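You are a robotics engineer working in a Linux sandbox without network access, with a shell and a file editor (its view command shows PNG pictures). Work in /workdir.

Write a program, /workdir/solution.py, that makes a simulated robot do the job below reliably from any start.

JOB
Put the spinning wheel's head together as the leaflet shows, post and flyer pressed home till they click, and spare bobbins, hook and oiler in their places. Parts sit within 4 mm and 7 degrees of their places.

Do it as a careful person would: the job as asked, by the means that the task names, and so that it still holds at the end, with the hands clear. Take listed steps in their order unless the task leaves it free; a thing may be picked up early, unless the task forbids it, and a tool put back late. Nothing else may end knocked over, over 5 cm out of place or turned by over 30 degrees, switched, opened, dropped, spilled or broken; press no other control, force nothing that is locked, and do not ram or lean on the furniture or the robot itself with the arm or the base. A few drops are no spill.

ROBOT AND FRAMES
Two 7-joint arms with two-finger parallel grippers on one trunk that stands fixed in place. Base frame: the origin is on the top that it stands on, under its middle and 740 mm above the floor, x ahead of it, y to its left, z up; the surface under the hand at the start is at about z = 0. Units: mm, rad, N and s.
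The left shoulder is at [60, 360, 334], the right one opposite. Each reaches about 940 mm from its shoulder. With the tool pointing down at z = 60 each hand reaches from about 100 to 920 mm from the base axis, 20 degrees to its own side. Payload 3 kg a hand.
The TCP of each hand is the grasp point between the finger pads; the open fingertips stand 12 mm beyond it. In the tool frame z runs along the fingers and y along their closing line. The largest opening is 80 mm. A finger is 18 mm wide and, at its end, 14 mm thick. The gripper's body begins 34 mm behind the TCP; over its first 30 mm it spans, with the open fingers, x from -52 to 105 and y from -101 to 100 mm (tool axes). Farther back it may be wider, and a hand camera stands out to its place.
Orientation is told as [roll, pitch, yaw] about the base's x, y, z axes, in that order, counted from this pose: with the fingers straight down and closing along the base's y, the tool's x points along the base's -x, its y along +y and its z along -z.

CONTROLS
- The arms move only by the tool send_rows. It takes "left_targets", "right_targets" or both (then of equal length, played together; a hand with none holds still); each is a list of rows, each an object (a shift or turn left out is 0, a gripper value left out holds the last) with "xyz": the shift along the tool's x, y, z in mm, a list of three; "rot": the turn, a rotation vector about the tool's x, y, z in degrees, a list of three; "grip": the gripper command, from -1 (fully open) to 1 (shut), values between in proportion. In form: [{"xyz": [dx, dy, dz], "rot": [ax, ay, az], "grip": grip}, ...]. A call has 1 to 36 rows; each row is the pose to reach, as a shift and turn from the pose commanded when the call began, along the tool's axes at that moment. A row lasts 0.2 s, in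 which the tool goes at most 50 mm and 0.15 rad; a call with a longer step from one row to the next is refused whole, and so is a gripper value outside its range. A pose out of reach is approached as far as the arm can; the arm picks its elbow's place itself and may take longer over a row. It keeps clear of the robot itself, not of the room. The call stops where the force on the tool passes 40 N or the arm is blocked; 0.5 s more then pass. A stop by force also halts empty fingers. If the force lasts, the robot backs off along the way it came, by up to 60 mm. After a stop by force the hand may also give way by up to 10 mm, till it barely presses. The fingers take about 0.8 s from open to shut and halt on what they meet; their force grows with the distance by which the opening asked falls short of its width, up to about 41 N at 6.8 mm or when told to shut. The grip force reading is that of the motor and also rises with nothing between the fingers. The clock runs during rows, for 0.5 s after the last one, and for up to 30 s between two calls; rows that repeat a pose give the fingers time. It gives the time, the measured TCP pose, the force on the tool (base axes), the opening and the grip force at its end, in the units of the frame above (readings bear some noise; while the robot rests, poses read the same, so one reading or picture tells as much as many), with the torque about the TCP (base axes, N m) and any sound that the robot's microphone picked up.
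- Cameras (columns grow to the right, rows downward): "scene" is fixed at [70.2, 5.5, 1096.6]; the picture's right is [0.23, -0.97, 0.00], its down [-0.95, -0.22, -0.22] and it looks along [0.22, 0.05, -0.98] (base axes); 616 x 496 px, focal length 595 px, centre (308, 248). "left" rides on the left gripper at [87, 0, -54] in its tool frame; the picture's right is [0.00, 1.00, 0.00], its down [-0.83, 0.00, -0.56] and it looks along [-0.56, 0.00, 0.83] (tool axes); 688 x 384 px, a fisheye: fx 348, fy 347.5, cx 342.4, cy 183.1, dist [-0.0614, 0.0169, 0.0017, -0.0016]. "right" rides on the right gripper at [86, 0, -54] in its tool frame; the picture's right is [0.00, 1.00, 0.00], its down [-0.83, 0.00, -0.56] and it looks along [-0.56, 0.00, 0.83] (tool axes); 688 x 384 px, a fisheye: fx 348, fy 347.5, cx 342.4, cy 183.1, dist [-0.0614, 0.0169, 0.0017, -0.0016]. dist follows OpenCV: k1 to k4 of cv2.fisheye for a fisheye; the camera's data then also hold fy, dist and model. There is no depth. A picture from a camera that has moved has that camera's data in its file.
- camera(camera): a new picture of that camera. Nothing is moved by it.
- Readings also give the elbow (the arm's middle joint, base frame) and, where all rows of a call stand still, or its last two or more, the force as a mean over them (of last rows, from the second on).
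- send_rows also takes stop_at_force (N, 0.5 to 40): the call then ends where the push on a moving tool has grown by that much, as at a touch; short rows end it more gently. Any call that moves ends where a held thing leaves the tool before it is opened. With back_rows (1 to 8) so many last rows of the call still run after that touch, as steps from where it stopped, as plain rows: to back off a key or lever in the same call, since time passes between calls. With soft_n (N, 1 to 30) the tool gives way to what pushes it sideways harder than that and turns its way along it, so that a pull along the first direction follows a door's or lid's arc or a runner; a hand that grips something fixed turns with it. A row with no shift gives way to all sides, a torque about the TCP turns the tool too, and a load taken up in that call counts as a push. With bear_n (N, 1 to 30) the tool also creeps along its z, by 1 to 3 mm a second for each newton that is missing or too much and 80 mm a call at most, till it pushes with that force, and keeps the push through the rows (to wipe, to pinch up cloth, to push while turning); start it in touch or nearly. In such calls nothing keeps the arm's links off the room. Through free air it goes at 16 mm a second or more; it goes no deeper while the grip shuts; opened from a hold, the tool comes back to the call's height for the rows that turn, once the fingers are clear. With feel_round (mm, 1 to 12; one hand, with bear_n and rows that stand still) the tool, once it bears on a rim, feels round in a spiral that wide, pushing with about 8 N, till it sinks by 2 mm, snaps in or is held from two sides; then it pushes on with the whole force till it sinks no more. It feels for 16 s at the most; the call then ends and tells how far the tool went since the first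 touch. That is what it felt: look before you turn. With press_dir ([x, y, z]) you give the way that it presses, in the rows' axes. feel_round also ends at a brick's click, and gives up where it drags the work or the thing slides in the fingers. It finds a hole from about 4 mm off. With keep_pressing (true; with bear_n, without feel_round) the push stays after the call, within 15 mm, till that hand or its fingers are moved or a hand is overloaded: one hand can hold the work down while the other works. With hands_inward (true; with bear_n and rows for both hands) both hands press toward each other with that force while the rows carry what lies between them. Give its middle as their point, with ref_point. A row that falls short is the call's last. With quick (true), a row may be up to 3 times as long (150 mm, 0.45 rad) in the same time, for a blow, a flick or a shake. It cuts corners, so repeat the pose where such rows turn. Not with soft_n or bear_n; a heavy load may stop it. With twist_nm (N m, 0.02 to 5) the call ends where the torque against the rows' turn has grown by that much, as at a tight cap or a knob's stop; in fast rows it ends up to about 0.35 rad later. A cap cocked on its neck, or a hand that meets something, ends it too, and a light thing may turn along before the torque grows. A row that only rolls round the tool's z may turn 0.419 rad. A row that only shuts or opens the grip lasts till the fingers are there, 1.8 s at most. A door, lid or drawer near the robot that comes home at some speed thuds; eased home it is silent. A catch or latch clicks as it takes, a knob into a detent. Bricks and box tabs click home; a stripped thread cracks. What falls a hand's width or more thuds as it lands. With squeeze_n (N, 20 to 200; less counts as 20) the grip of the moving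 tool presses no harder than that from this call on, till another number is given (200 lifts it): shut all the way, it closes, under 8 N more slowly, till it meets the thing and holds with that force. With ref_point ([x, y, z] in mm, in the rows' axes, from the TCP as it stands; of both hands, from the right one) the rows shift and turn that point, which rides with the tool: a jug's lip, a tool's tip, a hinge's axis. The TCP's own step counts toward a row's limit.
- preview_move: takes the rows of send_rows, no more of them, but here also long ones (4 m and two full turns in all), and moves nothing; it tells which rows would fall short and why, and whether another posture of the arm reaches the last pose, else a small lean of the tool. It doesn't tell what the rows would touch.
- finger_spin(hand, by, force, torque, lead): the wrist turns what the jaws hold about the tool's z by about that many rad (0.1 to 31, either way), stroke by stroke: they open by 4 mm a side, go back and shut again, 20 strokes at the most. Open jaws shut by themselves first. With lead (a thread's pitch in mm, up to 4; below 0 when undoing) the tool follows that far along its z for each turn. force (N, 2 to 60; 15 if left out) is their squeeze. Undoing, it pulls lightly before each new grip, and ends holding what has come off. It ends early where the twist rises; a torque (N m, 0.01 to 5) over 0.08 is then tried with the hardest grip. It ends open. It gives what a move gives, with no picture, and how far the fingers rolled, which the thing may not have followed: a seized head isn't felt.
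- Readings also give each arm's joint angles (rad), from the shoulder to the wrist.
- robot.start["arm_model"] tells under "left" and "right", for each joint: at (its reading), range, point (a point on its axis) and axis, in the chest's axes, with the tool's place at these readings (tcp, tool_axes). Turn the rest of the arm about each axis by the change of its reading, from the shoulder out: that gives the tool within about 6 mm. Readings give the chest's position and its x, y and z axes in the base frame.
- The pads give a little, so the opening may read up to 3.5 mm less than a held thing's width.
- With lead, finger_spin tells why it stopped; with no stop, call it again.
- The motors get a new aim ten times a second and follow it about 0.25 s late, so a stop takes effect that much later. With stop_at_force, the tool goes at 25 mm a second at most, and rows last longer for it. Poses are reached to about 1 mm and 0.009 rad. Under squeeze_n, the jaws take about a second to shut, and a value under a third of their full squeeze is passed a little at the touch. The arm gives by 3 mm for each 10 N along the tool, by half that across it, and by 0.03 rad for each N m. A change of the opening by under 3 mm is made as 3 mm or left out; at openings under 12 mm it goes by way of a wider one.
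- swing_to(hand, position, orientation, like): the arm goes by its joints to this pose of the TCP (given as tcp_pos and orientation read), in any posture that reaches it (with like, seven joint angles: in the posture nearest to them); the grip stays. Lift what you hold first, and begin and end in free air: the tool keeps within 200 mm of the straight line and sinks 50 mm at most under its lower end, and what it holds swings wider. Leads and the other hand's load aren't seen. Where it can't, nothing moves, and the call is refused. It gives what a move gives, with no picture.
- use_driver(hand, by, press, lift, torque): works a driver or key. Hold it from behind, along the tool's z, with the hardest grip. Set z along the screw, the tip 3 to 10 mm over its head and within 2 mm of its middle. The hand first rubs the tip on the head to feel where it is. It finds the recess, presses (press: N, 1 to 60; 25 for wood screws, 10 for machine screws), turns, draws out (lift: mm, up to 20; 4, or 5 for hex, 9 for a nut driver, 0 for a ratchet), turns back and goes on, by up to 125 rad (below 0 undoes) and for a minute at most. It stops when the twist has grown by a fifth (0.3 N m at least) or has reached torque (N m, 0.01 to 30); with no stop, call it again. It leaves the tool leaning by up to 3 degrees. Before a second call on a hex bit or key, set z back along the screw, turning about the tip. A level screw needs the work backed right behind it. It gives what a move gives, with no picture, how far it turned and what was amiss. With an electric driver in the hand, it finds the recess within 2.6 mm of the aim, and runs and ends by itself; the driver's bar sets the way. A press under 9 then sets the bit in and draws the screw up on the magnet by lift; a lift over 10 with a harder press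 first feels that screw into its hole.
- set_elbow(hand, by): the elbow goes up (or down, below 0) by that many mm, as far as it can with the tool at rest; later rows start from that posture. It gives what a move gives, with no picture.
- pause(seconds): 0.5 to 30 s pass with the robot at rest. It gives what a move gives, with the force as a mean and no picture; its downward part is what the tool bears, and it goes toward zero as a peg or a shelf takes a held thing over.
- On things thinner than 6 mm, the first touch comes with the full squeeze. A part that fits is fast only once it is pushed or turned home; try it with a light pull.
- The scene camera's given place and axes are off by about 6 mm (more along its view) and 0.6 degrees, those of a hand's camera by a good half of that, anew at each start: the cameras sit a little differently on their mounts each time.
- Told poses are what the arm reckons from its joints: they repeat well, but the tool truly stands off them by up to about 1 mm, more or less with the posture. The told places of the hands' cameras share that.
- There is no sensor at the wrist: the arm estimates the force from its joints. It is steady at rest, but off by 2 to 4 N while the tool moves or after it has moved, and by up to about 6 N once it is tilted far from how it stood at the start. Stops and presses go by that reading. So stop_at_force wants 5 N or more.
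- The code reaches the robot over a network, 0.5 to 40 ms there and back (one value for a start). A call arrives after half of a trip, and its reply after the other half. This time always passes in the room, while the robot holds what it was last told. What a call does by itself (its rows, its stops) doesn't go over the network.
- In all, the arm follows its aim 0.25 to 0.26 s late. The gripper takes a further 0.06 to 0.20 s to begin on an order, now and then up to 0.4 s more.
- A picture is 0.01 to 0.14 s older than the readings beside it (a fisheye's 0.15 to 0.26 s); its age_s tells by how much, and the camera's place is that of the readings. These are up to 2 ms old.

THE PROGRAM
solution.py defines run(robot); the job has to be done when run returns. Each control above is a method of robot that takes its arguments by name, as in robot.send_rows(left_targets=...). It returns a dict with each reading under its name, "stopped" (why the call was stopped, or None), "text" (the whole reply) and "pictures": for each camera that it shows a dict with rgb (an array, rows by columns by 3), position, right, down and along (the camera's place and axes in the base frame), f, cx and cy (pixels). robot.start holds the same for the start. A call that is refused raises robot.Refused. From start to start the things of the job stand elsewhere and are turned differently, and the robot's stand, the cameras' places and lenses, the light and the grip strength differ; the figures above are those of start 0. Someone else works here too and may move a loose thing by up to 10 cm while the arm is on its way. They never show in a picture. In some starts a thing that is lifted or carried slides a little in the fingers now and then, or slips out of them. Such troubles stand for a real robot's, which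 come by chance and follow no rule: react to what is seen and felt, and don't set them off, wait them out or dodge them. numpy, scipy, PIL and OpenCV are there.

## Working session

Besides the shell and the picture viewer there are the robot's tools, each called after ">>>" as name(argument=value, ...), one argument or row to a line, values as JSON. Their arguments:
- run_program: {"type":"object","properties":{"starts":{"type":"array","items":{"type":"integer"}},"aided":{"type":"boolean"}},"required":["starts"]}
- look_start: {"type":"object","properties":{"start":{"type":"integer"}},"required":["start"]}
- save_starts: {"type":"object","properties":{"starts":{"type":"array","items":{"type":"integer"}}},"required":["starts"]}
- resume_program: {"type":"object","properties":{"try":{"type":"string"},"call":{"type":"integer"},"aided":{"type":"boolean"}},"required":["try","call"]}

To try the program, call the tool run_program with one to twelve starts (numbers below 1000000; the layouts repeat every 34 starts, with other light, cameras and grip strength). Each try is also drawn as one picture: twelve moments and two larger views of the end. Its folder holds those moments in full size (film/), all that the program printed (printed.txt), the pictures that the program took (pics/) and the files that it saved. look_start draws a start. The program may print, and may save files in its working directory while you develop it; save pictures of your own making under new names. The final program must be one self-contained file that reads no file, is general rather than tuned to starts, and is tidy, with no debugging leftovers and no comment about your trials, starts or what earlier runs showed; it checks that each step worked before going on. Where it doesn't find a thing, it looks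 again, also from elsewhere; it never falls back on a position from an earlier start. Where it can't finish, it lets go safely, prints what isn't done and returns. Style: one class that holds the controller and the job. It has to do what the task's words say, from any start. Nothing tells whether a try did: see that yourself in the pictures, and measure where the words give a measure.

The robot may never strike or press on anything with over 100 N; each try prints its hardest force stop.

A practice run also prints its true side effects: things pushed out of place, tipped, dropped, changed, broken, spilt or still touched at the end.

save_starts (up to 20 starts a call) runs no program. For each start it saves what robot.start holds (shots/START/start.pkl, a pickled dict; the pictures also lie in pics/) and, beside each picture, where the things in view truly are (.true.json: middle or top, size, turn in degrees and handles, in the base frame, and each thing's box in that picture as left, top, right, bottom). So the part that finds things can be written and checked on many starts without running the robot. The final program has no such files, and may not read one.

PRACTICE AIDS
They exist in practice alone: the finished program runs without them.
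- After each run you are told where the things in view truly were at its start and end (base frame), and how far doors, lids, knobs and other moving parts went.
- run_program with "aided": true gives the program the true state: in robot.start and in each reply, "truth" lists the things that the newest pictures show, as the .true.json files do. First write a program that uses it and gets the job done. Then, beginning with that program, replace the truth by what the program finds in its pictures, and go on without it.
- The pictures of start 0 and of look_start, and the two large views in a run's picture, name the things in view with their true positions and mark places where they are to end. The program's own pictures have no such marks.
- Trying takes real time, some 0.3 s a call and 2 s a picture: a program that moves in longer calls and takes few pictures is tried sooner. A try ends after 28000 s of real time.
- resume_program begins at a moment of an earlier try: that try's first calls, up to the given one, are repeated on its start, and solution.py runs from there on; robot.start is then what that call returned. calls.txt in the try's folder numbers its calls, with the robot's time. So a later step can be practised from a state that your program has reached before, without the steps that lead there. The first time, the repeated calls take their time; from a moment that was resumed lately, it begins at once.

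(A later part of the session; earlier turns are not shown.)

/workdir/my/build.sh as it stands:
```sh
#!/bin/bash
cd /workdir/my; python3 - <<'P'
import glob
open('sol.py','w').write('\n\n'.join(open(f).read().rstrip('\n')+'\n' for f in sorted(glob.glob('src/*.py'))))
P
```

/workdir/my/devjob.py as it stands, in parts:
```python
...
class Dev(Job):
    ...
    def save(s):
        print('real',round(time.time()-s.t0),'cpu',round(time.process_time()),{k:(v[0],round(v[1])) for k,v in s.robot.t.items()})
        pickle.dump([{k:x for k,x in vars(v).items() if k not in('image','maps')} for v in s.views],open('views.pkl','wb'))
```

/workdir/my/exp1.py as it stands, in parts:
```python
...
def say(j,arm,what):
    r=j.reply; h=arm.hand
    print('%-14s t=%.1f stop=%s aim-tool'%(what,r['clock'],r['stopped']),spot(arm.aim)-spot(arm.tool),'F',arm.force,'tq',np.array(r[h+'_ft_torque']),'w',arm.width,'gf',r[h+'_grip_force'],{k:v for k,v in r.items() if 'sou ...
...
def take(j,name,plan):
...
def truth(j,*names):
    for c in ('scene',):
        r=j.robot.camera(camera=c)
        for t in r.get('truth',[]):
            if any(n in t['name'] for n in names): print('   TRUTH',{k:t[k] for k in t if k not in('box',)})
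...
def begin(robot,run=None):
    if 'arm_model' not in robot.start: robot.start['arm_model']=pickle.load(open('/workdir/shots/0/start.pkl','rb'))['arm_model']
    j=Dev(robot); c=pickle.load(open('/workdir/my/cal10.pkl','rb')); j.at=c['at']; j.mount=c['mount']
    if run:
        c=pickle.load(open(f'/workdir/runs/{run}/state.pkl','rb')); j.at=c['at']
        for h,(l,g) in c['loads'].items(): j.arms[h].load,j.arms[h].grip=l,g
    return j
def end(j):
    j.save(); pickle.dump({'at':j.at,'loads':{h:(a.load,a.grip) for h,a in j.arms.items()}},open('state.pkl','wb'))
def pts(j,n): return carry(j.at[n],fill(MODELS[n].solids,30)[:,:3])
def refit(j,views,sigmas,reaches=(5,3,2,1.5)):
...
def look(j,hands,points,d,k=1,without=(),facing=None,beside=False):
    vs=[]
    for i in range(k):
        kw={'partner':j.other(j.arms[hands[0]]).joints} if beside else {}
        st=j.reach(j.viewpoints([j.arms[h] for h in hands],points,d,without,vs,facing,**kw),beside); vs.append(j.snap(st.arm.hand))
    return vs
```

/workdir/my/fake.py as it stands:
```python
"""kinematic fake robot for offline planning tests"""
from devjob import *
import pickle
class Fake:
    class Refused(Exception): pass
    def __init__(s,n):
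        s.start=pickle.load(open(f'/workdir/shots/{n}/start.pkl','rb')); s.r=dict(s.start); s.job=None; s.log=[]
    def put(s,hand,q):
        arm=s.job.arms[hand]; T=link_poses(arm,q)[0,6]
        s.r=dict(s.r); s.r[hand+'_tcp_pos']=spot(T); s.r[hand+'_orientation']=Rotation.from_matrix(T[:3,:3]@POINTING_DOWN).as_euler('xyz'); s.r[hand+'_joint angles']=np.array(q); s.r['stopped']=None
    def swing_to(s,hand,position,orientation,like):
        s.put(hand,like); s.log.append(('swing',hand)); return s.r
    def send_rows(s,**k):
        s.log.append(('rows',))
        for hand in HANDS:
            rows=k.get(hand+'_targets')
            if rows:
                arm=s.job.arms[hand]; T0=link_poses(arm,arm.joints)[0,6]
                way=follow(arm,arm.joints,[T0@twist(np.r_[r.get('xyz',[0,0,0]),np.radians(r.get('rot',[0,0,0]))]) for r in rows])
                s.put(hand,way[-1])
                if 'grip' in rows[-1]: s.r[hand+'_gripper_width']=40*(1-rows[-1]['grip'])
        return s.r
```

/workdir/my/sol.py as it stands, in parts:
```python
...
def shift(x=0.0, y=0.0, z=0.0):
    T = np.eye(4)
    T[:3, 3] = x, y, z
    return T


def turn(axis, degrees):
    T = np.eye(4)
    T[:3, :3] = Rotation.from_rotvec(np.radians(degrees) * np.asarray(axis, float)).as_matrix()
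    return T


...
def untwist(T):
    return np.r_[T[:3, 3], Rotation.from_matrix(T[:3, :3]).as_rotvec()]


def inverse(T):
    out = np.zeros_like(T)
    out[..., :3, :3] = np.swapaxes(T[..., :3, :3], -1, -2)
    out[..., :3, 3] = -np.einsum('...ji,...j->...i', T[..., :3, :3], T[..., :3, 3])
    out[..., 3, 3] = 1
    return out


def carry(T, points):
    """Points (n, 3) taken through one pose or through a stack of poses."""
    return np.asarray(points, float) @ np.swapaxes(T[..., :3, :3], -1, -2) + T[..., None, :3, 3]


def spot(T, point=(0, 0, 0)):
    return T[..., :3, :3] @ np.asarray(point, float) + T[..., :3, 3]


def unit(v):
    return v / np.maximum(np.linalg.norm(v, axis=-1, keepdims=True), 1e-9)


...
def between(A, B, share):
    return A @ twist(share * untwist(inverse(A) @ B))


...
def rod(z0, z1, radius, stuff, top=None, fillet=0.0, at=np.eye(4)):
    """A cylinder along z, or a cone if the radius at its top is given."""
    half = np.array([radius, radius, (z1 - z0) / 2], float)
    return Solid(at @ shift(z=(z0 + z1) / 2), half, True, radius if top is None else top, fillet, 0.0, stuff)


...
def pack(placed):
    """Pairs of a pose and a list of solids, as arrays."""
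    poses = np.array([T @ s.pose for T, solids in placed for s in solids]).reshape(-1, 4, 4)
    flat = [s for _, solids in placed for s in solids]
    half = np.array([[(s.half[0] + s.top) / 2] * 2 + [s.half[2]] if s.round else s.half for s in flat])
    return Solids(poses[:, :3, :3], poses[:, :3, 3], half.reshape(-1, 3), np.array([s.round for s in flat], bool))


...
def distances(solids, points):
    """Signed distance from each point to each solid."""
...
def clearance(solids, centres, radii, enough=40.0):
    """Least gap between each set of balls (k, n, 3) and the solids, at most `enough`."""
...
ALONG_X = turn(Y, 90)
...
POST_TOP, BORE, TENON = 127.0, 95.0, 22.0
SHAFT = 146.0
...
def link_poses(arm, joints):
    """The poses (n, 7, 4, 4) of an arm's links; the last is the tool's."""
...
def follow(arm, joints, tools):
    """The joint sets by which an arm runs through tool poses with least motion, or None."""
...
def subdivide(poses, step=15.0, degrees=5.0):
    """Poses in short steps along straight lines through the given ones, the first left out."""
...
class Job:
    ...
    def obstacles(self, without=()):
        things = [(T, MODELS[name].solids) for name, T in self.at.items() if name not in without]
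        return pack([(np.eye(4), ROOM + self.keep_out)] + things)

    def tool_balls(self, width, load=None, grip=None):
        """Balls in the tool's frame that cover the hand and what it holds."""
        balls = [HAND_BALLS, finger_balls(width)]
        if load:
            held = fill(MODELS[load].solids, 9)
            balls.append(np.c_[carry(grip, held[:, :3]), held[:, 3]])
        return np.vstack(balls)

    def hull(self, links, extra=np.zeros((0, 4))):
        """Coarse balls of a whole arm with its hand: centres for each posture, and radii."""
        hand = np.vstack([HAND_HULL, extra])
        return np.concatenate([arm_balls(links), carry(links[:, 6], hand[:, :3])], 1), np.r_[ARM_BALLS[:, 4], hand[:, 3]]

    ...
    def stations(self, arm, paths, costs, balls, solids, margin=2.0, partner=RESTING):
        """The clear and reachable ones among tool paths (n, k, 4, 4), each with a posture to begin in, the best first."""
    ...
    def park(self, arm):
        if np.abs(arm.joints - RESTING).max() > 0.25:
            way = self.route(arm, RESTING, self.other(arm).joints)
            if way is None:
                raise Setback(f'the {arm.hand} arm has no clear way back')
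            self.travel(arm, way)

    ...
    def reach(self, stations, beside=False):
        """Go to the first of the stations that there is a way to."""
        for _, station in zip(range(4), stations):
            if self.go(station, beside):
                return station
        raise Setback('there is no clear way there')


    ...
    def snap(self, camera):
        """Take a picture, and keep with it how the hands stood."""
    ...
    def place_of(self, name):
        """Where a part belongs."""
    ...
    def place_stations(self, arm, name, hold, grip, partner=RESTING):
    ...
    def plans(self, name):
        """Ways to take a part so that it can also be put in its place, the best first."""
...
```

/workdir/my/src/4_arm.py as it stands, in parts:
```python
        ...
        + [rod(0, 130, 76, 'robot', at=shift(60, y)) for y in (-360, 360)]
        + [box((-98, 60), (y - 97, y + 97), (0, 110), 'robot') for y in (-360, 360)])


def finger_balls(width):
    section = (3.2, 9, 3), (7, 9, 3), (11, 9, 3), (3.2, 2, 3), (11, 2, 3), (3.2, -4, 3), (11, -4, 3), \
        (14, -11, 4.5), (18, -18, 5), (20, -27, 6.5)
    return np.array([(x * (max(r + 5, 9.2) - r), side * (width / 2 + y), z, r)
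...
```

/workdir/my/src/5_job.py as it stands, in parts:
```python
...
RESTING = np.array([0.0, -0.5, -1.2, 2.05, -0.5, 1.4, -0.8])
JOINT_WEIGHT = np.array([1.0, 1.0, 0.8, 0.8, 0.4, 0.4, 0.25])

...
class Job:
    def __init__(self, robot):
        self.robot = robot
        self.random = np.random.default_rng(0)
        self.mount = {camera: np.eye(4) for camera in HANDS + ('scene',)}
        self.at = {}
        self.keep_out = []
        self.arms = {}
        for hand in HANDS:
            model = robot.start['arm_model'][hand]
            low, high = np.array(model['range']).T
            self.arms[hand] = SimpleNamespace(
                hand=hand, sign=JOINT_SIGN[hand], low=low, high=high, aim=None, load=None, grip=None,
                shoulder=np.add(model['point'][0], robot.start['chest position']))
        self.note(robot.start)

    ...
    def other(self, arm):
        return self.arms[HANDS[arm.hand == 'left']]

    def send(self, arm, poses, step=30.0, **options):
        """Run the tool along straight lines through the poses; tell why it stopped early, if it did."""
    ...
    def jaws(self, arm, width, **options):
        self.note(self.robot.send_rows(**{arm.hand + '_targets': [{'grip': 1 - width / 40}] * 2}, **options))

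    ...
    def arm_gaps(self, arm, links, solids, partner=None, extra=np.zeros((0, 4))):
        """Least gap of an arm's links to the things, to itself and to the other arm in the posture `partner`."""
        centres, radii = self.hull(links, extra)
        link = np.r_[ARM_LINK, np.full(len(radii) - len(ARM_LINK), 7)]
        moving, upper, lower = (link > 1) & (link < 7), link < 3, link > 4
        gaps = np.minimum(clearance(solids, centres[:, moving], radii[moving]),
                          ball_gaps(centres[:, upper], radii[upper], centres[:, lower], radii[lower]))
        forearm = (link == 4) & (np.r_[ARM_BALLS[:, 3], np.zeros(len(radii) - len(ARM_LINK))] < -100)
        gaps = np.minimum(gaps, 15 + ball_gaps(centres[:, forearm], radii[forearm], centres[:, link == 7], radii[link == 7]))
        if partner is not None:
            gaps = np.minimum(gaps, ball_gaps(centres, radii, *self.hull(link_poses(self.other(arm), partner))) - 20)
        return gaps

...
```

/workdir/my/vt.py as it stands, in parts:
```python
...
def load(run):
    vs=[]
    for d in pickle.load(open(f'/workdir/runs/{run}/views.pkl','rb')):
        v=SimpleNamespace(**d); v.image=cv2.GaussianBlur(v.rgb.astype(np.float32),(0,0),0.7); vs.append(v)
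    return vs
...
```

```bash
cd /workdir/my; cat > ../solution.py <<'E'
import sys; sys.path.insert(0,'/workdir/my')
from exp1 import *
def run(robot):
    j=begin(robot); out=[]
    arm=j.arms['left']; j.park(j.arms['right'])
    rng=np.random.default_rng(1)
    cases=[]
    for target,r0 in (((60,360),360),((0,0),330),((60,-360),360)):
        for k in range(9 if target[1]>0 else 5):
            cases.append((target,r0))
    for target,r0 in cases:
        az={360:rng.uniform(-70,70),0:rng.uniform(-10,50),-360:rng.uniform(20,60)}[target[1]]
        d=spot(turn(Z,az),X); p=np.r_[target,0]+r0*d+(0,0,190)
        tools=np.array([shift(*p)@turn(np.cross(Z,d),t)@turn(Z,y)@turn(Y,180) for t in [rng.choice([0,0,20,40])] for y in rng.uniform(0,360,3)])
        try: st=j.reach(j.stations(arm,tools[:,None],[0,0.1,0.2],j.tool_balls(80),j.obstacles(),10))
        except Setback as e: print('skip',e); continue
        for z in (50,110,190):
            for yaw in (0,-45,45):
                A=shift(z=z-190)@arm.tool@turn(Z,yaw)
                P=[shift(*(-d*s))@A for s in np.linspace(40,285,36)]
                rows=[{'xyz':c[:3].tolist(),'rot':np.degrees(c[3:]).tolist()} for c in [untwist(inverse(arm.aim)@T) for T in P]]
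                r=j.robot.preview_move(left_targets=rows)
                out.append((target,arm.joints,arm.tool,P,r['text']))
        print(target,r['text'][:300])
    pickle.dump(out,open('probe.pkl','wb')); j.save()
E
```

```text
(no output)
```

>>> run_program(
  starts=[0],
  aided=true,
)

```text
start 0: the program ran to its end; ended at 55 s after 173 calls; force stops 0; side effects: none; picture: runs/013_start0/film.png
truly, at the start (base frame, mm): spinning head base middle [284.0, 15.0, 15.0], turned -171.0 degrees; whorl spindle middle [248.0, 305.0, 47.0], turned -10.0 degrees; leather washer middle [244.0, -182.0, 25.0], turned -177.0 degrees; empty bobbin middle [250.0, -279.0, 46.0], turned -177.0 degrees; tension knob middle [107.0, 211.0, 20.0], turned 160.0 degrees; blue threading hook middle [315.0, 383.0, 61.0], turned -88.0 degrees; yellow oiler middle [429.0, 174.0, 40.0], turned -45.0 degrees; steel bobbin pin middle [396.0, 236.0, 65.0], turned -88.0 degrees; red wool bobbin middle [320.0, -333.0, 63.0], turned -87.0 degrees; steel bobbin pin middle [393.0, 311.0, 65.0], turned -88.0 degrees; green wool bobbin middle [395.0, -330.0, 63.0], turned -87.0 degrees; bearing post middle [304.0, 533.0, 18.0], turned 176.0 degrees; wooden flyer middle [340.0, -225.0, 38.0], turned 90.0 degrees; spinning head leaflet middle [618.0, 8.0, 133.0], turned -89.0 degrees; bobbin board middle [315.0, -263.0, 18.0], turned -87.0 degrees; spindle parts board middle [316.0, 308.0, 25.0], turned -88.0 degrees
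truly, at the end (base frame, mm): spinning head base middle [284.0, 15.0, 15.0], turned -171.0 degrees; whorl spindle middle [248.0, 305.0, 47.0], turned -10.0 degrees; leather washer middle [244.0, -182.0, 25.0], turned -177.0 degrees; empty bobbin middle [250.0, -279.0, 46.0], turned -177.0 degrees; tension knob middle [107.0, 211.0, 20.0], turned 160.0 degrees; blue threading hook middle [315.0, 383.0, 61.0], turned -88.0 degrees; yellow oiler middle [429.0, 174.0, 40.0], turned -45.0 degrees; steel bobbin pin middle [396.0, 236.0, 65.0], turned -88.0 degrees; red wool bobbin middle [320.0, -333.0, 63.0], turned -87.0 degrees; steel bobbin pin middle [393.0, 311.0, 65.0], turned -88.0 degrees; green wool bobbin middle [395.0, -330.0, 63.0], turned -87.0 degrees; bearing post middle [304.0, 533.0, 18.0], turned 176.0 degrees; wooden flyer middle [340.0, -225.0, 38.0], turned 90.0 degrees; bobbin board middle [315.0, -263.0, 18.0], turned -87.0 degrees; spinning head leaflet middle [618.0, 8.0, 133.0], turned -89.0 degrees; red chime candle middle [359.0, -510.0, 51.0], turned -90.0 degrees
ft hand would fall short: row 10, 11, 12, 13, 14, 15, 16, 17, 18, 19, 20, 21, 22, 23, 24, 25, 26, 27, 28, 29, 30, 31, 32, 33, 34, 35, 36 (row 10: the arm would meet the robot's body; short by 5.0 mm and 0.0 rad; no clear posture reaches the last pose from here)
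(60, 360) left hand would fall short: row 30, 31, 32, 33, 34, 35, 36 (row 30: the arm would meet the robot's body; short by 6.0 mm and 0.0 rad; no clear posture reaches the last pose from here)
(60, 360) left hand would fall short: row 12, 13, 14, 15, 16, 17, 18, 19, 20, 21, 22, 23, 24, 25, 26, 27, 28, 29, 30, 31, 32, 33, 34, 35, 36 (row 12: joint 2, 4 at its end (1 is at the shoulder); short by 5.0 mm and 0.0 rad; no clear posture reaches the last pose from here)
(60, 360) left hand would fall short: row 21, 22, 23, 24, 25, 26, 27, 28, 29, 30, 31, 32, 33, 34, 35, 36 (row 21: the arm would meet the robot's body; short by 8.0 mm and 0.0 rad; no clear posture reaches the last pose from here)
(60, 360) left hand would fall short: row 12, 13, 14, 15, 16, 17, 18, 19, 20, 21, 22, 23, 24, 25, 26, 27, 28, 29, 30, 31, 32, 33, 34, 35, 36 (row 12: joint 2, 4 at its end (1 is at the shoulder); short by 5.0 mm and 0.0 rad; no clear posture reaches the last pose from here)
(0, 0) every row is in reach
(0, 0) every row is in reach
(0, 0) every row is in reach
skip there is no clear way there
skip there is no clear way there
(60, -360) left hand would fall short: row 29, 30, 31, 32, 33, 34, 35, 36 (row 29: the arm would meet the other arm; short by 5.0 mm and 0.0 rad; no clear posture reaches the last pose from here)
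(60, -360) left hand would fall short: row 20, 21, 22, 23, 24, 25, 26, 27, 28, 29, 30, 31, 32, 33, 34, 35, 36 (row 20: the arm would meet the other arm; short by 6.0 mm and 0.0 rad; no clear posture reaches the last pose from here)
(60, -360) left hand would fall short: row 31, 32, 33, 34, 35, 36 (row 31: the arm would meet the other arm; short by 9.0 mm and 0.0 rad; no clear posture reaches the last pose from here)
(60, -360) left hand would fall short: row 25, 26, 27, 28, 29, 30, 31, 32, 33, 34, 35, 36 (row 25: the arm would meet the other arm; short by 10.0 mm and 0.0 rad; no clear posture reaches the last pose from here)
(60, -360) left hand would fall short: row 24, 25, 26, 27, 28, 29, 30, 31, 32, 33, 34, 35, 36 (row 24: the arm would meet the other arm; short by 6.0 mm and 0.0 rad; no clear posture reaches the last pose from here)
real 177 cpu 2 {'swing_to': (20, 44), 'preview_move': (153, 132)}
```

```bash
cd /workdir/my; cat > t16.py <<'E'
from fake import *
import re
f=Fake(0); j=Job(f); f.job=j; j.at={}
arm=j.arms['left']
body=pack([(np.eye(4),ROOM[2:])]); 
for target,q0,T0,P,text in pickle.load(open('../runs/013_start0/probe.pkl','rb')):
    m=re.search(r'\(row (\d+): (.*?); short by ([\d.]+) mm and ([\d.]+)',text)
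    if m and 'meet' not in m[2]: continue
    k=int(m[1])-1 if m else 35; sh=float(m[3]) if m else 0
    T=between(P[k],P[k-1],sh/7) if k else P[0]
    way=follow(arm,q0,subdivide([T0,P[0],T],20))
    if way is None: print('nf'); continue
    L=link_poses(arm,way[-1]); c,r=j.hull(L); c=c[0]; link=np.r_[ARM_LINK,np.full(len(r)-len(ARM_LINK),7)]
    hb=j.tool_balls(80); ch=carry(T,hb[:,:3])
    d=distances(body,ch)-hb[:,3:]; a,b=np.unravel_index(d.argmin(),d.shape)
    mv=(link>3)&(link<7); d2=distances(body,c[mv])-r[mv,None]; a2,b2=np.unravel_index(d2.argmin(),d2.shape)
    up=link<3; g=np.linalg.norm(c[mv][:,None]-c[up],axis=-1)-r[mv,None]-r[up]; a3,b3=np.unravel_index(g.argmin(),g.shape)
    g2=np.linalg.norm(ch[:,None]-c[up],axis=-1)-hb[:,3:]-r[up]
    print(target,'k',k if m else 'OK',m[4] if m else '','tcp',spot(T).round(),'hand %.0f'%d.min(),hb[a,:3].round(),b,'| arm-body %.0f'%d2.min(),link[mv][a2],b2,'| arm-up %.0f'%g.min(),np.flatnonzero(mv)[a3],b3,'| hand-up %.0f'%g2.min())
E
python3 t16.py | cut -c1-150
```

```text
(60, 360) k 25 0.0 tcp [209. 365.  50.] hand 27 [ 15. -97. -40.] 6 | arm-body 102 5 4 | arm-up 67 18 12 | hand-up 43
(60, 360) k 25 0.0 tcp [210. 365.  50.] hand 24 [-15. -97. -40.] 6 | arm-body 103 5 4 | arm-up 67 18 12 | hand-up 39
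(60, 360) k 29 0.0 tcp [181. 364. 110.] hand 23 [ 92. -10. -52.] 4 | arm-body 77 5 4 | arm-up 53 18 8 | hand-up 23
(60, 360) k 31 0.0 tcp [167. 364. 190.] hand 1 [ 15. -97. -40.] 4 | arm-body 68 6 4 | arm-up 53 18 8 | hand-up -2
(60, 360) k 30 0.0 tcp [177. 364. 190.] hand 19 [ 92. -10. -52.] 4 | arm-body 80 6 4 | arm-up 58 18 8 | hand-up 22
(60, 360) k 30 0.0 tcp [177. 364. 190.] hand 5 [-15. -97. -40.] 4 | arm-body 80 6 4 | arm-up 58 18 8 | hand-up 11
(60, 360) k 25 0.0 tcp [210. 325.  50.] hand 26 [ 15. -97. -40.] 6 | arm-body 107 5 4 | arm-up 67 18 12 | hand-up 41
(60, 360) k 26 0.0 tcp [204. 327.  50.] hand 29 [ -6. -51.   9.] 6 | arm-body 100 6 6 | arm-up 67 18 12 | hand-up 47
(60, 360) k 28 0.0 tcp [188. 330. 110.] hand 30 [  6. -51.   9.] 6 | arm-body 87 5 4 | arm-up 58 18 8 | hand-up 43
(60, 360) k 31 0.0 tcp [169. 334. 190.] hand -3 [ 15. -97. -40.] 4 | arm-body 77 6 4 | arm-up 55 18 8 | hand-up -3
(60, 360) k 31 0.0 tcp [163. 336. 190.] hand 19 [ 92. -10. -52.] 4 | arm-body 66 6 4 | arm-up 53 18 8 | hand-up 24
(60, 360) k 32 0.0 tcp [162. 336. 190.] hand 3 [ -6. -51.   9.] 4 | arm-body 65 6 4 | arm-up 52 18 8 | hand-up 3
(60, 360) k 26 0.0 tcp [172. 456.  50.] hand 19 [ 15.  97. -40.] 6 | arm-body 100 5 4 | arm-up 67 18 12 | hand-up 34
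(60, 360) k 28 0.0 tcp [160. 445. 110.] hand 29 [ 6. 51.  9.] 6 | arm-body 87 5 4 | arm-up 58 18 8 | hand-up 45
(60, 360) k 26 0.0 tcp [172. 456. 110.] hand 24 [ 6. 51.  9.] 6 | arm-body 102 5 4 | arm-up 65 18 8 | hand-up 32
(60, 360) k 30 0.0 tcp [147. 434. 110.] hand 12 [ 92. -10. -52.] 4 | arm-body 70 5 4 | arm-up 50 18 8 | hand-up 13
(60, 360) k 28 0.0 tcp [158. 444. 190.] hand 42 [ 92.  10. -52.] 4 | arm-body 87 6 4 | arm-up 63 18 8 | hand-up 43
(60, 360) k 30 0.0 tcp [147. 435. 190.] hand -0 [ 15.  97. -40.] 4 | arm-body 81 6 4 | arm-up 57 18 8 | hand-up 7
(60, 360) k 30 0.0 tcp [148. 435. 190.] hand 14 [ 92. -10. -52.] 4 | arm-body 82 6 4 | arm-up 57 18 8 | hand-up 17
(60, 360) k 13 0.0 tcp [295. 384.  50.] hand 104 [-40.   0. -60.] 6 | arm-body 36 5 4 | arm-up 35 25 1 | hand-up 126
(60, 360) k 6 0.0 tcp [342. 388.  50.] hand 129 [-15.  96. -70.] 6 | arm-body 76 4 4 | arm-up 64 18 8 | hand-up 148
(60, 360) k 7 0.0 tcp [340. 388. 110.] hand 154 [-49. -10. -48.] 6 | arm-body 82 5 4 | arm-up 56 18 8 | hand-up 165
(60, 360) k 7 0.0 tcp [339. 388. 110.] hand 129 [-15.  97. -40.] 6 | arm-body 82 5 4 | arm-up 56 18 8 | hand-up 143
(60, 360) k 9 0.0 tcp [321. 386. 190.] hand 146 [-40.   0. -60.] 4 | arm-body 97 5 4 | arm-up 52 18 8 | hand-up 149
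(60, 360) k 9 0.0 tcp [322. 386. 190.] hand 126 [-15. -96. -70.] 4 | arm-body 98 5 4 | arm-up 53 18 8 | hand-up 127
(60, 360) k 9 0.0 tcp [321. 386. 190.] hand 125 [-15.  96. -70.] 4 | arm-body 98 5 4 | arm-up 53 18 8 | hand-up 124
(60, 360) k 26 0.0 tcp [174. 452.  50.] hand 22 [ 15. -97. -40.] 6 | arm-body 101 5 4 | arm-up 67 18 12 | hand-up 37
(60, 360) k 28 0.0 tcp [162. 442. 110.] hand 34 [  6. -43.   9.] 6 | arm-body 88 5 4 | arm-up 59 18 8 | hand-up 37
(60, 360) k 31 0.0 tcp [147. 430. 110.] hand 16 [ 92.  10. -52.] 4 | arm-body 70 5 4 | arm-up 50 18 8 | hand-up 16
(60, 360) k 30 0.0 tcp [153. 435. 190.] hand 23 [ 92.  10. -52.] 4 | arm-body 82 6 4 | arm-up 59 18 8 | hand-up 26
(60, 360) k 29 0.0 tcp [156. 437. 190.] hand 12 [ 15. -97. -40.] 4 | arm-body 86 6 4 | arm-up 61 18 8 | hand-up 15
(60, 360) k 15 0.0 tcp [166. 166.  50.] hand 37 [103.  10. -68.] 6 | arm-body 8 4 4 | arm-up -22 22 0 | hand-up 62
(60, 360) k 21 0.0 tcp [237. 365.  50.] hand 23 [ 15. -97. -40.] 6 | arm-body 53 5 4 | arm-up 48 18 8 | hand-up 48
(60, 360) k 19 0.0 tcp [254. 365. 110.] hand 55 [ 15. -97. -40.] 4 | arm-body 74 4 4 | arm-up 51 18 8 | hand-up 56
(60, 360) k 19 0.0 tcp [255. 366. 110.] hand 63 [103. -10. -68.] 4 | arm-body 75 4 4 | arm-up 52 18 8 | hand-up 64
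(60, 360) k 19 0.0 tcp [255. 366. 110.] hand 55 [-15. -97. -40.] 4 | arm-body 76 5 4 | arm-up 52 18 8 | hand-up 56
(60, 360) k 22 0.0 tcp [231. 365. 190.] hand 33 [ 15. -97. -40.] 4 | arm-body 86 6 4 | arm-up 50 18 8 | hand-up 28
(60, 360) k 20 0.0 tcp [248. 365. 190.] hand 57 [103. -10. -68.] 4 | arm-body 104 6 4 | arm-up 57 18 8 | hand-up 62
(60, 360) k 20 0.0 tcp [248. 365. 190.] hand 48 [-15. -97. -40.] 4 | arm-body 104 6 4 | arm-up 57 18 8 | hand-up 54
(0, 0) k 29 0.0 tcp [89. 10. 50.] hand -22 [  0. -20. -55.] 1 | arm-body 5 6 2 | arm-up 67 18 12 | hand-up 215
(0, 0) k 23 0.0 tcp [132.  15.  50.] hand -22 [  0. -80. -55.] 1 | arm-body 49 6 1 | arm-up 67 18 12 | hand-up 189
(0, 0) k 31 0.0 tcp [76.  9. 50.] hand -22 [  0. -20. -55.] 1 | arm-body 20 6 2 | arm-up 67 18 12 | hand-up 186
(0, 0) k 34 0.0 tcp [ 58.   6. 110.] hand -5 [ -6. -43.   9.] 1 | arm-body -13 6 2 | arm-up 67 18 12 | hand-up 207
(0, 0) k 27 0.0 tcp [107.  12. 110.] hand -7 [ -6. -51.   9.] 1 | arm-body 58 6 2 | arm-up 67 18 12 | hand-up 184
(0, 0) k 34 0.0 tcp [ 59.   7. 110.] hand -2 [-40.   0. -60.] 2 | arm-body 16 6 2 | arm-up 67 18 12 | hand-up 183
(0, 0) k OK  tcp [ 44.   5. 190.] hand 7 [-15. -54. -40.] 2 | arm-body -10 6 2 | arm-up 67 18 12 | hand-up 189
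(0, 0) k 29 0.0 tcp [ 89.  10. 190.] hand -3 [ 15. -97. -40.] 2 | arm-body 56 6 2 | arm-up 67 18 12 | hand-up 162
(0, 0) k OK  tcp [ 44.   5. 190.] hand 0 [-40.   0. -60.] 2 | arm-body 16 6 2 | arm-up 67 18 12 | hand-up 164
(0, 0) k 34 0.0 tcp [56.  3. 50.] hand -17 [ 15. -22. -40.] 1 | arm-body 34 6 1 | arm-up 67 18 12 | hand-up 203
(0, 0) k 35 0.0 tcp [53.  3. 51.] hand -20 [  0.  20. -55.] 1 | arm-body 32 6 1 | arm-up 67 18 12 | hand-up 200
(0, 0) k 31 0.0 tcp [77.  4. 50.] hand -16 [  6. -51.  -4.] 1 | arm-body 52 6 1 | arm-up 67 18 12 | hand-up 199
(0, 0) k OK  tcp [ 45.   2. 110.] hand 9 [ -6. -43.   9.] 1 | arm-body 74 6 1 | arm-up 67 18 12 | hand-up 194
(0, 0) k OK  tcp [ 45.   2. 110.] hand -2 [ -6. -43.  -4.] 1 | arm-body 72 6 2 | arm-up 67 18 12 | hand-up 193
(0, 0) k 35 0.0 tcp [ 49.   3. 110.] hand -8 [ 0. 43.  9.] 1 | arm-body 75 6 2 | arm-up 67 18 12 | hand-up 193
(0, 0) k OK  tcp [ 45.   2. 190.] hand 26 [ 92. -10. -52.] 2 | arm-body 94 6 2 | arm-up 67 18 12 | hand-up 179
(0, 0) k OK  tcp [ 45.   2. 190.] hand 30 [ 6. 43.  9.] 2 | arm-body 88 6 2 | arm-up 67 18 12 | hand-up 166
(0, 0) k OK  tcp [ 45.   2. 190.] hand 11 [  6. -51.   9.] 2 | arm-body 88 6 2 | arm-up 67 18 12 | hand-up 162
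(0, 0) k 35 0.0 tcp [54. 14. 50.] hand -16 [ 15.   0. -40.] 1 | arm-body 30 6 1 | arm-up 67 18 12 | hand-up 173
(0, 0) k 35 0.0 tcp [53. 14. 50.] hand -19 [ 15.  11. -40.] 1 | arm-body 29 6 1 | arm-up 67 18 12 | hand-up 194
(0, 0) k 33 0.0 tcp [63. 17. 50.] hand -16 [  5. -54. -11.] 1 | arm-body 38 6 1 | arm-up 67 18 12 | hand-up 196
(0, 0) k OK  tcp [ 44.  12. 110.] hand -1 [ -6. -43.   9.] 1 | arm-body 72 6 1 | arm-up 29 21 0 | hand-up 165
(0, 0) k OK  tcp [ 44.  12. 110.] hand -14 [  0. -43.   9.] 1 | arm-body 69 6 2 | arm-up 30 21 0 | hand-up 165
(0, 0) k OK  tcp [ 44.  12. 110.] hand 6 [-6. 43.  9.] 1 | arm-body 69 6 2 | arm-up 34 22 0 | hand-up 184
(0, 0) k OK  tcp [ 44.  12. 190.] hand 23 [ 92.   0. -52.] 2 | arm-body 100 6 2 | arm-up 36 21 0 | hand-up 125
(0, 0) k OK  tcp [ 44.  12. 190.] hand 21 [ 6. 43.  9.] 2 | arm-body 86 6 2 | arm-up 35 21 0 | hand-up 137
(0, 0) k OK  tcp [ 44.  12. 190.] hand 20 [  6. -43.   9.] 2 | arm-body 86 6 2 | arm-up 36 21 0 | hand-up 145
(60, -360) k 25 0.0 tcp [ 202. -307.   50.] hand 20 [-15.  97. -40.] 5 | arm-body 58 6 3 | arm-up 67 18 12 | hand-up 418
(60, -360) k 27 0.0 tcp [ 190. -312.   50.] hand 27 [-49.  10. -48.] 5 | arm-body 63 6 3 | arm-up 67 18 12 | hand-up 401
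(60, -360) k 20 0.0 tcp [ 233. -296.   50.] hand 24 [ 15.  97. -40.] 5 | arm-body 104 6 5 | arm-up 67 18 12 | hand-up 450
(60, -360) k 26 0.0 tcp [ 199. -308.  110.] hand 30 [-6. 51.  9.] 5 | arm-body 55 6 3 | arm-up 67 18 12 | hand-up 413
(60, -360) k 31 0.0 tcp [ 163. -322.  110.] hand 14 [-49.  10. -48.] 3 | arm-body 35 6 3 | arm-up 67 18 12 | hand-up 396
(60, -360) k 24 0.0 tcp [ 210. -304.  110.] hand 16 [ 15.  97. -40.] 3 | arm-body 84 6 3 | arm-up 67 18 12 | hand-up 445
(60, -360) k 31 0.0 tcp [ 163. -322.  190.] hand 3 [-15.  97. -40.] 3 | arm-body 26 6 3 | arm-up 67 18 12 | hand-up 402
(60, -360) k 35 0.0 tcp [ 137. -331.  190.] hand -12 [-49.  10. -48.] 3 | arm-body 18 6 3 | arm-up 67 18 12 | hand-up 387
(60, -360) k 28 0.0 tcp [ 181. -315.  190.] hand -14 [ 15.  97. -40.] 3 | arm-body 58 6 3 | arm-up 67 18 12 | hand-up 437
(60, -360) k 18 0.0 tcp [ 200. -214.   50.] hand 26 [-15.  96. -54.] 5 | arm-body 67 6 5 | arm-up 67 18 12 | hand-up 413
(60, -360) k 24 0.0 tcp [ 169. -246.   50.] hand 29 [-49.  10. -48.] 5 | arm-body 22 6 3 | arm-up 67 18 12 | hand-up 410
(60, -360) k 18 0.0 tcp [ 197. -217.   50.] hand 26 [ 15.  96. -54.] 5 | arm-body 60 6 5 | arm-up 67 18 12 | hand-up 440
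(60, -360) k 18 0.0 tcp [ 197. -216.  110.] hand 28 [-15.  97. -40.] 5 | arm-body 66 6 3 | arm-up 67 18 12 | hand-up 407
(60, -360) k 25 0.0 tcp [ 167. -248.  110.] hand 37 [-49.  10. -48.] 5 | arm-body 19 6 3 | arm-up 67 18 12 | hand-up 403
(60, -360) k 19 0.0 tcp [ 193. -221.  110.] hand 28 [ 15.  97. -40.] 5 | arm-body 57 6 3 | arm-up 67 18 12 | hand-up 438
(60, -360) k 21 0.0 tcp [ 184. -230.  190.] hand 19 [-15.  96. -54.] 3 | arm-body 50 6 3 | arm-up 67 18 12 | hand-up 395
(60, -360) k 24 0.0 tcp [ 167. -248.  190.] hand 42 [-49.  10. -48.] 3 | arm-body 23 6 3 | arm-up 67 18 12 | hand-up 391
(60, -360) k 19 0.0 tcp [ 193. -221.  190.] hand 37 [ 15.  96. -54.] 3 | arm-body 59 6 3 | arm-up 67 18 12 | hand-up 434
(60, -360) k 27 0.0 tcp [ 164. -267.   50.] hand 30 [  6. -51.   9.] 5 | arm-body 92 6 5 | arm-up 67 18 12 | hand-up 436
(60, -360) k 26 0.0 tcp [ 169. -262.   50.] hand 34 [ 92.   0. -52.] 5 | arm-body 109 4 1 | arm-up 67 18 12 | hand-up 420
(60, -360) k 25 0.0 tcp [ 175. -257.   50.] hand 27 [ 15. -97. -40.] 5 | arm-body 112 4 1 | arm-up 67 18 12 | hand-up 447
(60, -360) k 27 0.0 tcp [ 164. -267.  110.] hand 30 [  6. -51.   9.] 5 | arm-body 95 6 3 | arm-up 67 18 12 | hand-up 434
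(60, -360) k 29 0.0 tcp [ 150. -280.  110.] hand 19 [ 92.   0. -52.] 3 | arm-body 92 6 3 | arm-up 67 18 12 | hand-up 417
(60, -360) k 25 0.0 tcp [ 175. -257.  110.] hand 31 [  6. -51.   9.] 5 | arm-body 125 6 3 | arm-up 67 18 12 | hand-up 442
(60, -360) k 29 0.0 tcp [ 151. -278.  190.] hand 30 [  6. -51.   9.] 3 | arm-body 80 6 3 | arm-up 67 18 12 | hand-up 426
(60, -360) k 28 0.0 tcp [ 155. -275.  190.] hand 26 [ 92.   0. -52.] 3 | arm-body 99 6 3 | arm-up 67 18 12 | hand-up 412
(60, -360) k 30 0.0 tcp [ 148. -281.  190.] hand 5 [ 15. -97. -40.] 3 | arm-body 91 6 3 | arm-up 67 18 12 | hand-up 437
(60, -360) k 24 0.0 tcp [ 161. -237.   50.] hand 29 [-49. -10. -48.] 5 | arm-body 26 6 3 | arm-up 67 18 12 | hand-up 429
(60, -360) k 18 0.0 tcp [ 186. -207.   50.] hand 25 [-15. -96. -54.] 5 | arm-body 61 6 5 | arm-up 67 18 12 | hand-up 417
(60, -360) k 24 0.0 tcp [ 161. -237.   50.] hand 30 [-49.  10. -48.] 5 | arm-body 24 6 3 | arm-up 67 18 12 | hand-up 414
(60, -360) k 24 0.0 tcp [ 161. -237.  110.] hand 39 [-49. -10. -48.] 5 | arm-body 26 6 3 | arm-up 67 18 12 | hand-up 421
(60, -360) k 19 0.0 tcp [ 184. -210.  110.] hand 28 [-15. -97. -40.] 5 | arm-body 59 6 3 | arm-up 67 18 12 | hand-up 416
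(60, -360) k 24 0.0 tcp [ 161. -237.  110.] hand 40 [-49.  10. -48.] 5 | arm-body 24 6 3 | arm-up 67 18 12 | hand-up 407
(60, -360) k 24 0.0 tcp [ 163. -235.  190.] hand 48 [-49. -10. -48.] 3 | arm-body 32 6 3 | arm-up 67 18 12 | hand-up 408
(60, -360) k 17 0.0 tcp [ 190. -202.  190.] hand 47 [-15. -96. -54.] 3 | arm-body 71 6 3 | arm-up 67 18 12 | hand-up 387
(60, -360) k 24 0.0 tcp [ 163. -235.  190.] hand 49 [-49.  10. -48.] 3 | arm-body 30 6 3 | arm-up 67 18 12 | hand-up 395
(60, -360) k 17 0.0 tcp [ 224. -231.   50.] hand 27 [  0. -80. -88.] 5 | arm-body 80 6 5 | arm-up 67 18 12 | hand-up 435
(60, -360) k 21 0.0 tcp [ 200. -250.   50.] hand 24 [ 15. -96. -70.] 5 | arm-body 38 6 3 | arm-up 67 18 12 | hand-up 408
(60, -360) k 24 0.0 tcp [ 183. -263.   50.] hand 20 [-15. -96. -54.] 7 | arm-body 16 6 3 | arm-up 67 18 12 | hand-up 422
(60, -360) k 18 0.0 tcp [ 221. -234.  110.] hand 31 [-15. -97. -40.] 5 | arm-body 81 6 3 | arm-up 67 18 12 | hand-up 427
(60, -360) k 22 0.0 tcp [ 199. -251.  110.] hand 29 [ 15. -97. -40.] 5 | arm-body 36 6 3 | arm-up 67 18 12 | hand-up 401
(60, -360) k 24 0.0 tcp [ 185. -261.  110.] hand 32 [-15. -97. -40.] 5 | arm-body 19 6 3 | arm-up 67 18 12 | hand-up 415
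(60, -360) k 21 0.0 tcp [ 203. -248.  190.] hand 15 [  0. -80. -88.] 3 | arm-body 60 6 3 | arm-up 67 18 12 | hand-up 413
(60, -360) k 26 0.0 tcp [ 173. -271.  190.] hand 9 [  0. -80. -88.] 3 | arm-body 9 6 3 | arm-up 67 18 12 | hand-up 387
(60, -360) k 23 0.0 tcp [ 190. -258.  190.] hand 43 [  0. -80. -88.] 3 | arm-body 29 6 3 | arm-up 67 18 12 | hand-up 403
```

```bash
cd /workdir/my; cat > t17.py <<'E'
from fake import *
import re
f=Fake(0); j=Job(f); f.job=j; j.at={}
arm=j.arms['left']; D=[]
for target,q0,T0,P,text in pickle.load(open('../runs/013_start0/probe.pkl','rb')):
    m=re.search(r'\(row (\d+): (.*?); short by ([\d.]+) mm and ([\d.]+)',text)
    if not m or 'meet' not in m[2] or target==(0,0): continue
    k=int(m[1])-1; T=between(P[k],P[k-1],float(m[3])/7)
    way=follow(arm,q0,subdivide([T0,P[0],T],20)); L=link_poses(arm,way[-1]); c,r=j.hull(L); link=np.r_[ARM_LINK,np.full(len(r)-len(ARM_LINK),7)]
    D.append((target,c[0][link>4],r[link>4],way[-1],c[0],r,link))
def gaps(prof):
    return np.array([(distances(pack([(np.eye(4),[rod(0,h,rr,'',at=shift(*t)) for h,rr in prof])]),c)-r[:,None]).min() for t,c,r,*_ in D])
for prof in ([(130,76),(300,60)],[(130,100),(300,80)],[(120,100),(300,75)],[(130,98),(170,88),(300,70)],[(130,98),(300,90)]):
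    g=gaps(prof); print(prof,np.percentile(g[g<35],[0,10,50,75,90,100]).round(),(g>=35).sum())
g=gaps([(130,98),(300,80)])
print([(round(x),d[3][3].round(2)) for x,d in zip(g,D) if x>7])
E
python3 t17.py | sed 's/np.float64//g'
```

```text
[(130, 76), (300, 60)] [-16.   4.  23.  27.  30.  35.] 15
[(130, 100), (300, 80)] [-36. -16.  -0.   6.  14.  33.] 9
[(120, 100), (300, 75)] [-31. -12.   2.   9.  19.  34.] 10
[(130, 98), (170, 88), (300, 70)] [-26.  -8.   3.   7.  19.  34.] 11
[(130, 98), (300, 90)] [-46. -25.  -0.   5.   7.  30.] 6
[(8, (2.98)), (17, (3.05)), (16, (3.18)), (64, (3.04)), (62, (3.1)), (62, (3.1)), (83, (3.12)), (83, (3.12)), (83, (3.12)), (40, (3.13)), (36, (3.13)), (40, (3.13)), (17, (3.14)), (29, (3.09)), (33, (3.09)), (14, (2.05)), (13, (2.03)), (13, (2.03)), (11, (1.97)), (7, (2.0)), (9, (2.06)), (14, (2.09)), (14, (1.99)), (24, (2.11)), (12, (1.99)), (15, (1.97)), (9, (1.92)), (11, (1.88))]
```

```bash
cd /workdir/my; python3 - <<'E'
p='src/4_arm.py'; s=open(p).read()
s=s.replace("""for y in (-360, 360)])


def finger_balls""","""for y in (-360, 360)])
# The controller keeps the wrists and hands this far from the arms' feet.
FEET = pack([(shift(60, y), [rod(0, 130, 99, 'robot'), rod(0, 300, 80, 'robot')]) for y in (-360, 360)])


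def finger_balls""")
open(p,'w').write(s)
p='src/5_job.py'; s=open(p).read()
s=s.replace("""        forearm = (link == 4)""","""        gaps = np.minimum(gaps, clearance(FEET, centres[:, lower], radii[lower]))
        forearm = (link == 4)""")
s=s.replace("""            low, high = np.array(model['range']).T
""","""            low, high = np.array(model['range']).T
            high[3] = min(high[3], TIGHTEST_ELBOW)
""")
s=s.replace("JOINT_WEIGHT = ","TIGHTEST_ELBOW = 3.0\nJOINT_WEIGHT = ",1)
open(p,'w').write(s)
E
./build.sh
cat > ../solution.py <<'E'
import sys; sys.path.insert(0,'/workdir/my')
from exp1 import *
def run(robot):
    j=begin(robot)
    try:
        j.at['base']=shift(1.6,-2)@j.at['base']; j.at['post']=j.place_of('post')
        vs=look(j,['left'],pts(j,'post'),200,2,['post'],facing=-j.at['base'][:3,0])
        refit(j,vs,{'base':(2,2,0,0,0,.02),'post':(2,2,1,.005,.005,.02)})
        print('post vs place',untwist(inverse(j.place_of('post'))@j.at['post'])*(1,1,1,57.3,57.3,57.3))
        name='spindle'
        pl=[p for p in j.plans(name) if p[1].early>0]
        arm,hold=take(j,name,pl[0]); oh=j.other(arm).hand
        st=j.reach(j.place_stations(arm,name,hold,arm.grip)); say(j,arm,'over')
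        goal=j.at['post']@shift(-18,0,BORE)@ALONG_X
        def to(z): return min([goal@shift(z=-z)@turn(Z,r)@inverse(arm.grip) for r in np.arange(0,360,.5)],key=lambda T:-np.trace(T[:3,:3].T@st.path[0][:3,:3]))
        def show(): print('      tip',spot(inverse(goal)@arm.tool@arm.grip,(0,0,SHAFT)),(inverse(goal)@arm.tool@arm.grip)[:2,2]*57.3)
        v=j.snap(arm.hand)
        j.send(arm,[to(SHAFT+8)]); say(j,arm,'8'); show(); arm.aim=arm.tool
        v=j.snap(arm.hand)
        v2=look(j,[oh],carry(goal,[(0,0,-40),(0,0,10)]),130,1,['post'],facing=unit(-goal[:3,2]*.5+goal[:3,1]*np.sign(goal[1,1]*j.arms[oh].shoulder[1])+.5*Z),beside=True)
        refit(j,[v]+v2,{'spindle':(1,.3,1,.005,.02,.005)})
        j.send(arm,[to(SHAFT+4)]); say(j,arm,'4'); show(); j.snap(oh)
        j.send(arm,[to(SHAFT-10)],step=2,stop_at_force=8); say(j,arm,'in10'); show(); j.snap(oh)
        j.send(arm,[to(hold.early)],step=4,stop_at_force=8); say(j,arm,'in'); show(); j.snap(oh)
        j.jaws(arm,hold.width+10); say(j,arm,'open'); j.at[name]=arm.tool@arm.grip; arm.load=None
        j.send(arm,[arm.aim@shift(z=-50)]); j.snap(arm.hand); j.snap(oh)
        truth(j,'post','head base','whorl')
    finally: end(j)
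E
```

```text
(no output)
```

>>> resume_program(
  try="011_start0",
  call=24,
  aided=true,
)

```text
start 0: the program crashed; ended at 79 s after 27 calls; force stops 0; side effects: sh spindle is still touched; picture: runs/014_start0/film.png
truly, at the start (base frame, mm): spinning head base middle [284.0, 15.0, 15.0], turned -171.0 degrees; whorl spindle middle [248.0, 305.0, 47.0], turned -10.0 degrees; leather washer middle [244.0, -182.0, 25.0], turned -177.0 degrees; empty bobbin middle [250.0, -279.0, 46.0], turned -177.0 degrees; tension knob middle [107.0, 211.0, 20.0], turned 160.0 degrees; blue threading hook middle [315.0, 383.0, 61.0], turned -88.0 degrees; yellow oiler middle [429.0, 174.0, 40.0], turned -45.0 degrees; steel bobbin pin middle [396.0, 236.0, 65.0], turned -88.0 degrees; red wool bobbin middle [320.0, -333.0, 63.0], turned -87.0 degrees; steel bobbin pin middle [393.0, 311.0, 65.0], turned -88.0 degrees; green wool bobbin middle [395.0, -330.0, 63.0], turned -87.0 degrees; bearing post middle [304.0, 533.0, 18.0], turned 176.0 degrees; wooden flyer middle [340.0, -225.0, 38.0], turned 90.0 degrees; spinning head leaflet middle [618.0, 8.0, 133.0], turned -89.0 degrees; bobbin board middle [315.0, -263.0, 18.0], turned -87.0 degrees; spindle parts board middle [316.0, 308.0, 25.0], turned -88.0 degrees
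truly, at the end (base frame, mm): spinning head base middle [285.0, 13.0, 15.0], turned -171.0 degrees; whorl spindle middle [446.0, 78.0, 125.0], turned -80.0 degrees; leather washer middle [244.0, -182.0, 25.0], turned -177.0 degrees; empty bobbin middle [250.0, -279.0, 46.0], turned -177.0 degrees; tension knob middle [107.0, 211.0, 20.0], turned 160.0 degrees; blue threading hook middle [315.0, 383.0, 61.0], turned -88.0 degrees; yellow oiler middle [429.0, 174.0, 40.0], turned -45.0 degrees; steel bobbin pin middle [396.0, 236.0, 65.0], turned -88.0 degrees; red wool bobbin middle [320.0, -333.0, 63.0], turned -87.0 degrees; steel bobbin pin middle [393.0, 311.0, 65.0], turned -88.0 degrees; green wool bobbin middle [395.0, -330.0, 63.0], turned -87.0 degrees; bearing post middle [338.0, 62.0, 82.0], turned 9.0 degrees; wooden flyer middle [340.0, -225.0, 38.0], turned 90.0 degrees; spinning head leaflet middle [618.0, 8.0, 133.0], turned -89.0 degrees; spindle parts board middle [316.0, 308.0, 25.0], turned -88.0 degrees; bobbin board middle [315.0, -263.0, 18.0], turned -87.0 degrees
   fit base [ 0.129  0.54  -0.    -0.     0.    -0.458] sup 0.81 n 997 [0.343 0.348 0.    0.    0.    0.099]
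   fit post [-0.167  0.769  0.989 -0.103 -0.034 -0.395] sup 0.63 n 1096 [0.426 0.349 0.212 0.122 0.175 0.433]
post vs place [ 0.024 -0.252  0.989 -0.103 -0.035  0.063]
== take spindle right 2.9 hold [ 0.  0. 75.] [-1.  0. -0.] [-0.  0.  1.] 8
near           t=70.4 stop=None aim-tool [0.018 0.752 0.589] F [0.8 0.4 0.2] tq [0.21 0.15 0.15] w 22.4 gf 0.1 {}
at             t=71.7 stop=None aim-tool [-0.062 -0.495 -0.5  ] F [0.6 0.7 0. ] tq [0.09 0.01 0.16] w 22.4 gf 0.1 {}
shut           t=72.8 stop=None aim-tool [-0.162 -0.495 -0.4  ] F [0.44 0.53 0.01] tq [0.12 0.   0.15] w 7.0 gf 41.4 {}
lifted         t=73.9 stop=None aim-tool [ 0.238 -0.195  0.1  ] F [ 0.4  1.4 -0.2] tq [-0.13  0.18  0.11] w 7.0 gf 41.2 {}
over           t=78.2 stop=None aim-tool [0. 0. 0.] F [ 1.3 -1.   1.3] tq [0.1  0.16 0.14] w 7.0 gf 41.0 {}
8              t=79.2 stop=None aim-tool [ 0.349 -0.103  0.93 ] F [ 1.5  0.6 -0.3] tq [-0.02  0.17  0.09] w 7.0 gf 40.7 {}
      tip [ 0.832 -0.198 -7.672] [-0.08  -0.036]
real 56 cpu 5 {'swing_to': (14, 27), 'camera': (7, 14), 'send_rows': (6, 11)}
Traceback (most recent call last):
  File "solution.py", line 20, in run
    v2=look(j,[oh],carry(goal,[(0,0,-40),(0,0,10)]),130,1,['post'],facing=unit(-goal[:3,2]*.5+goal[:3,1]*np.sign(goal[1,1]*j.arms[oh].shoulder[1])+.5*Z),beside=True)
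  File "/workdir/my/exp1.py", line 55, in look
    st=j.reach(j.viewpoints([j.arms[h] for h in hands],points,d,without,vs,facing,**kw),beside); vs.append(j.snap(st.arm.hand))
  File "/workdir/my/sol.py", line 856, in reach
    raise Setback('there is no clear way there')
sol.Setback: there is no clear way there
```

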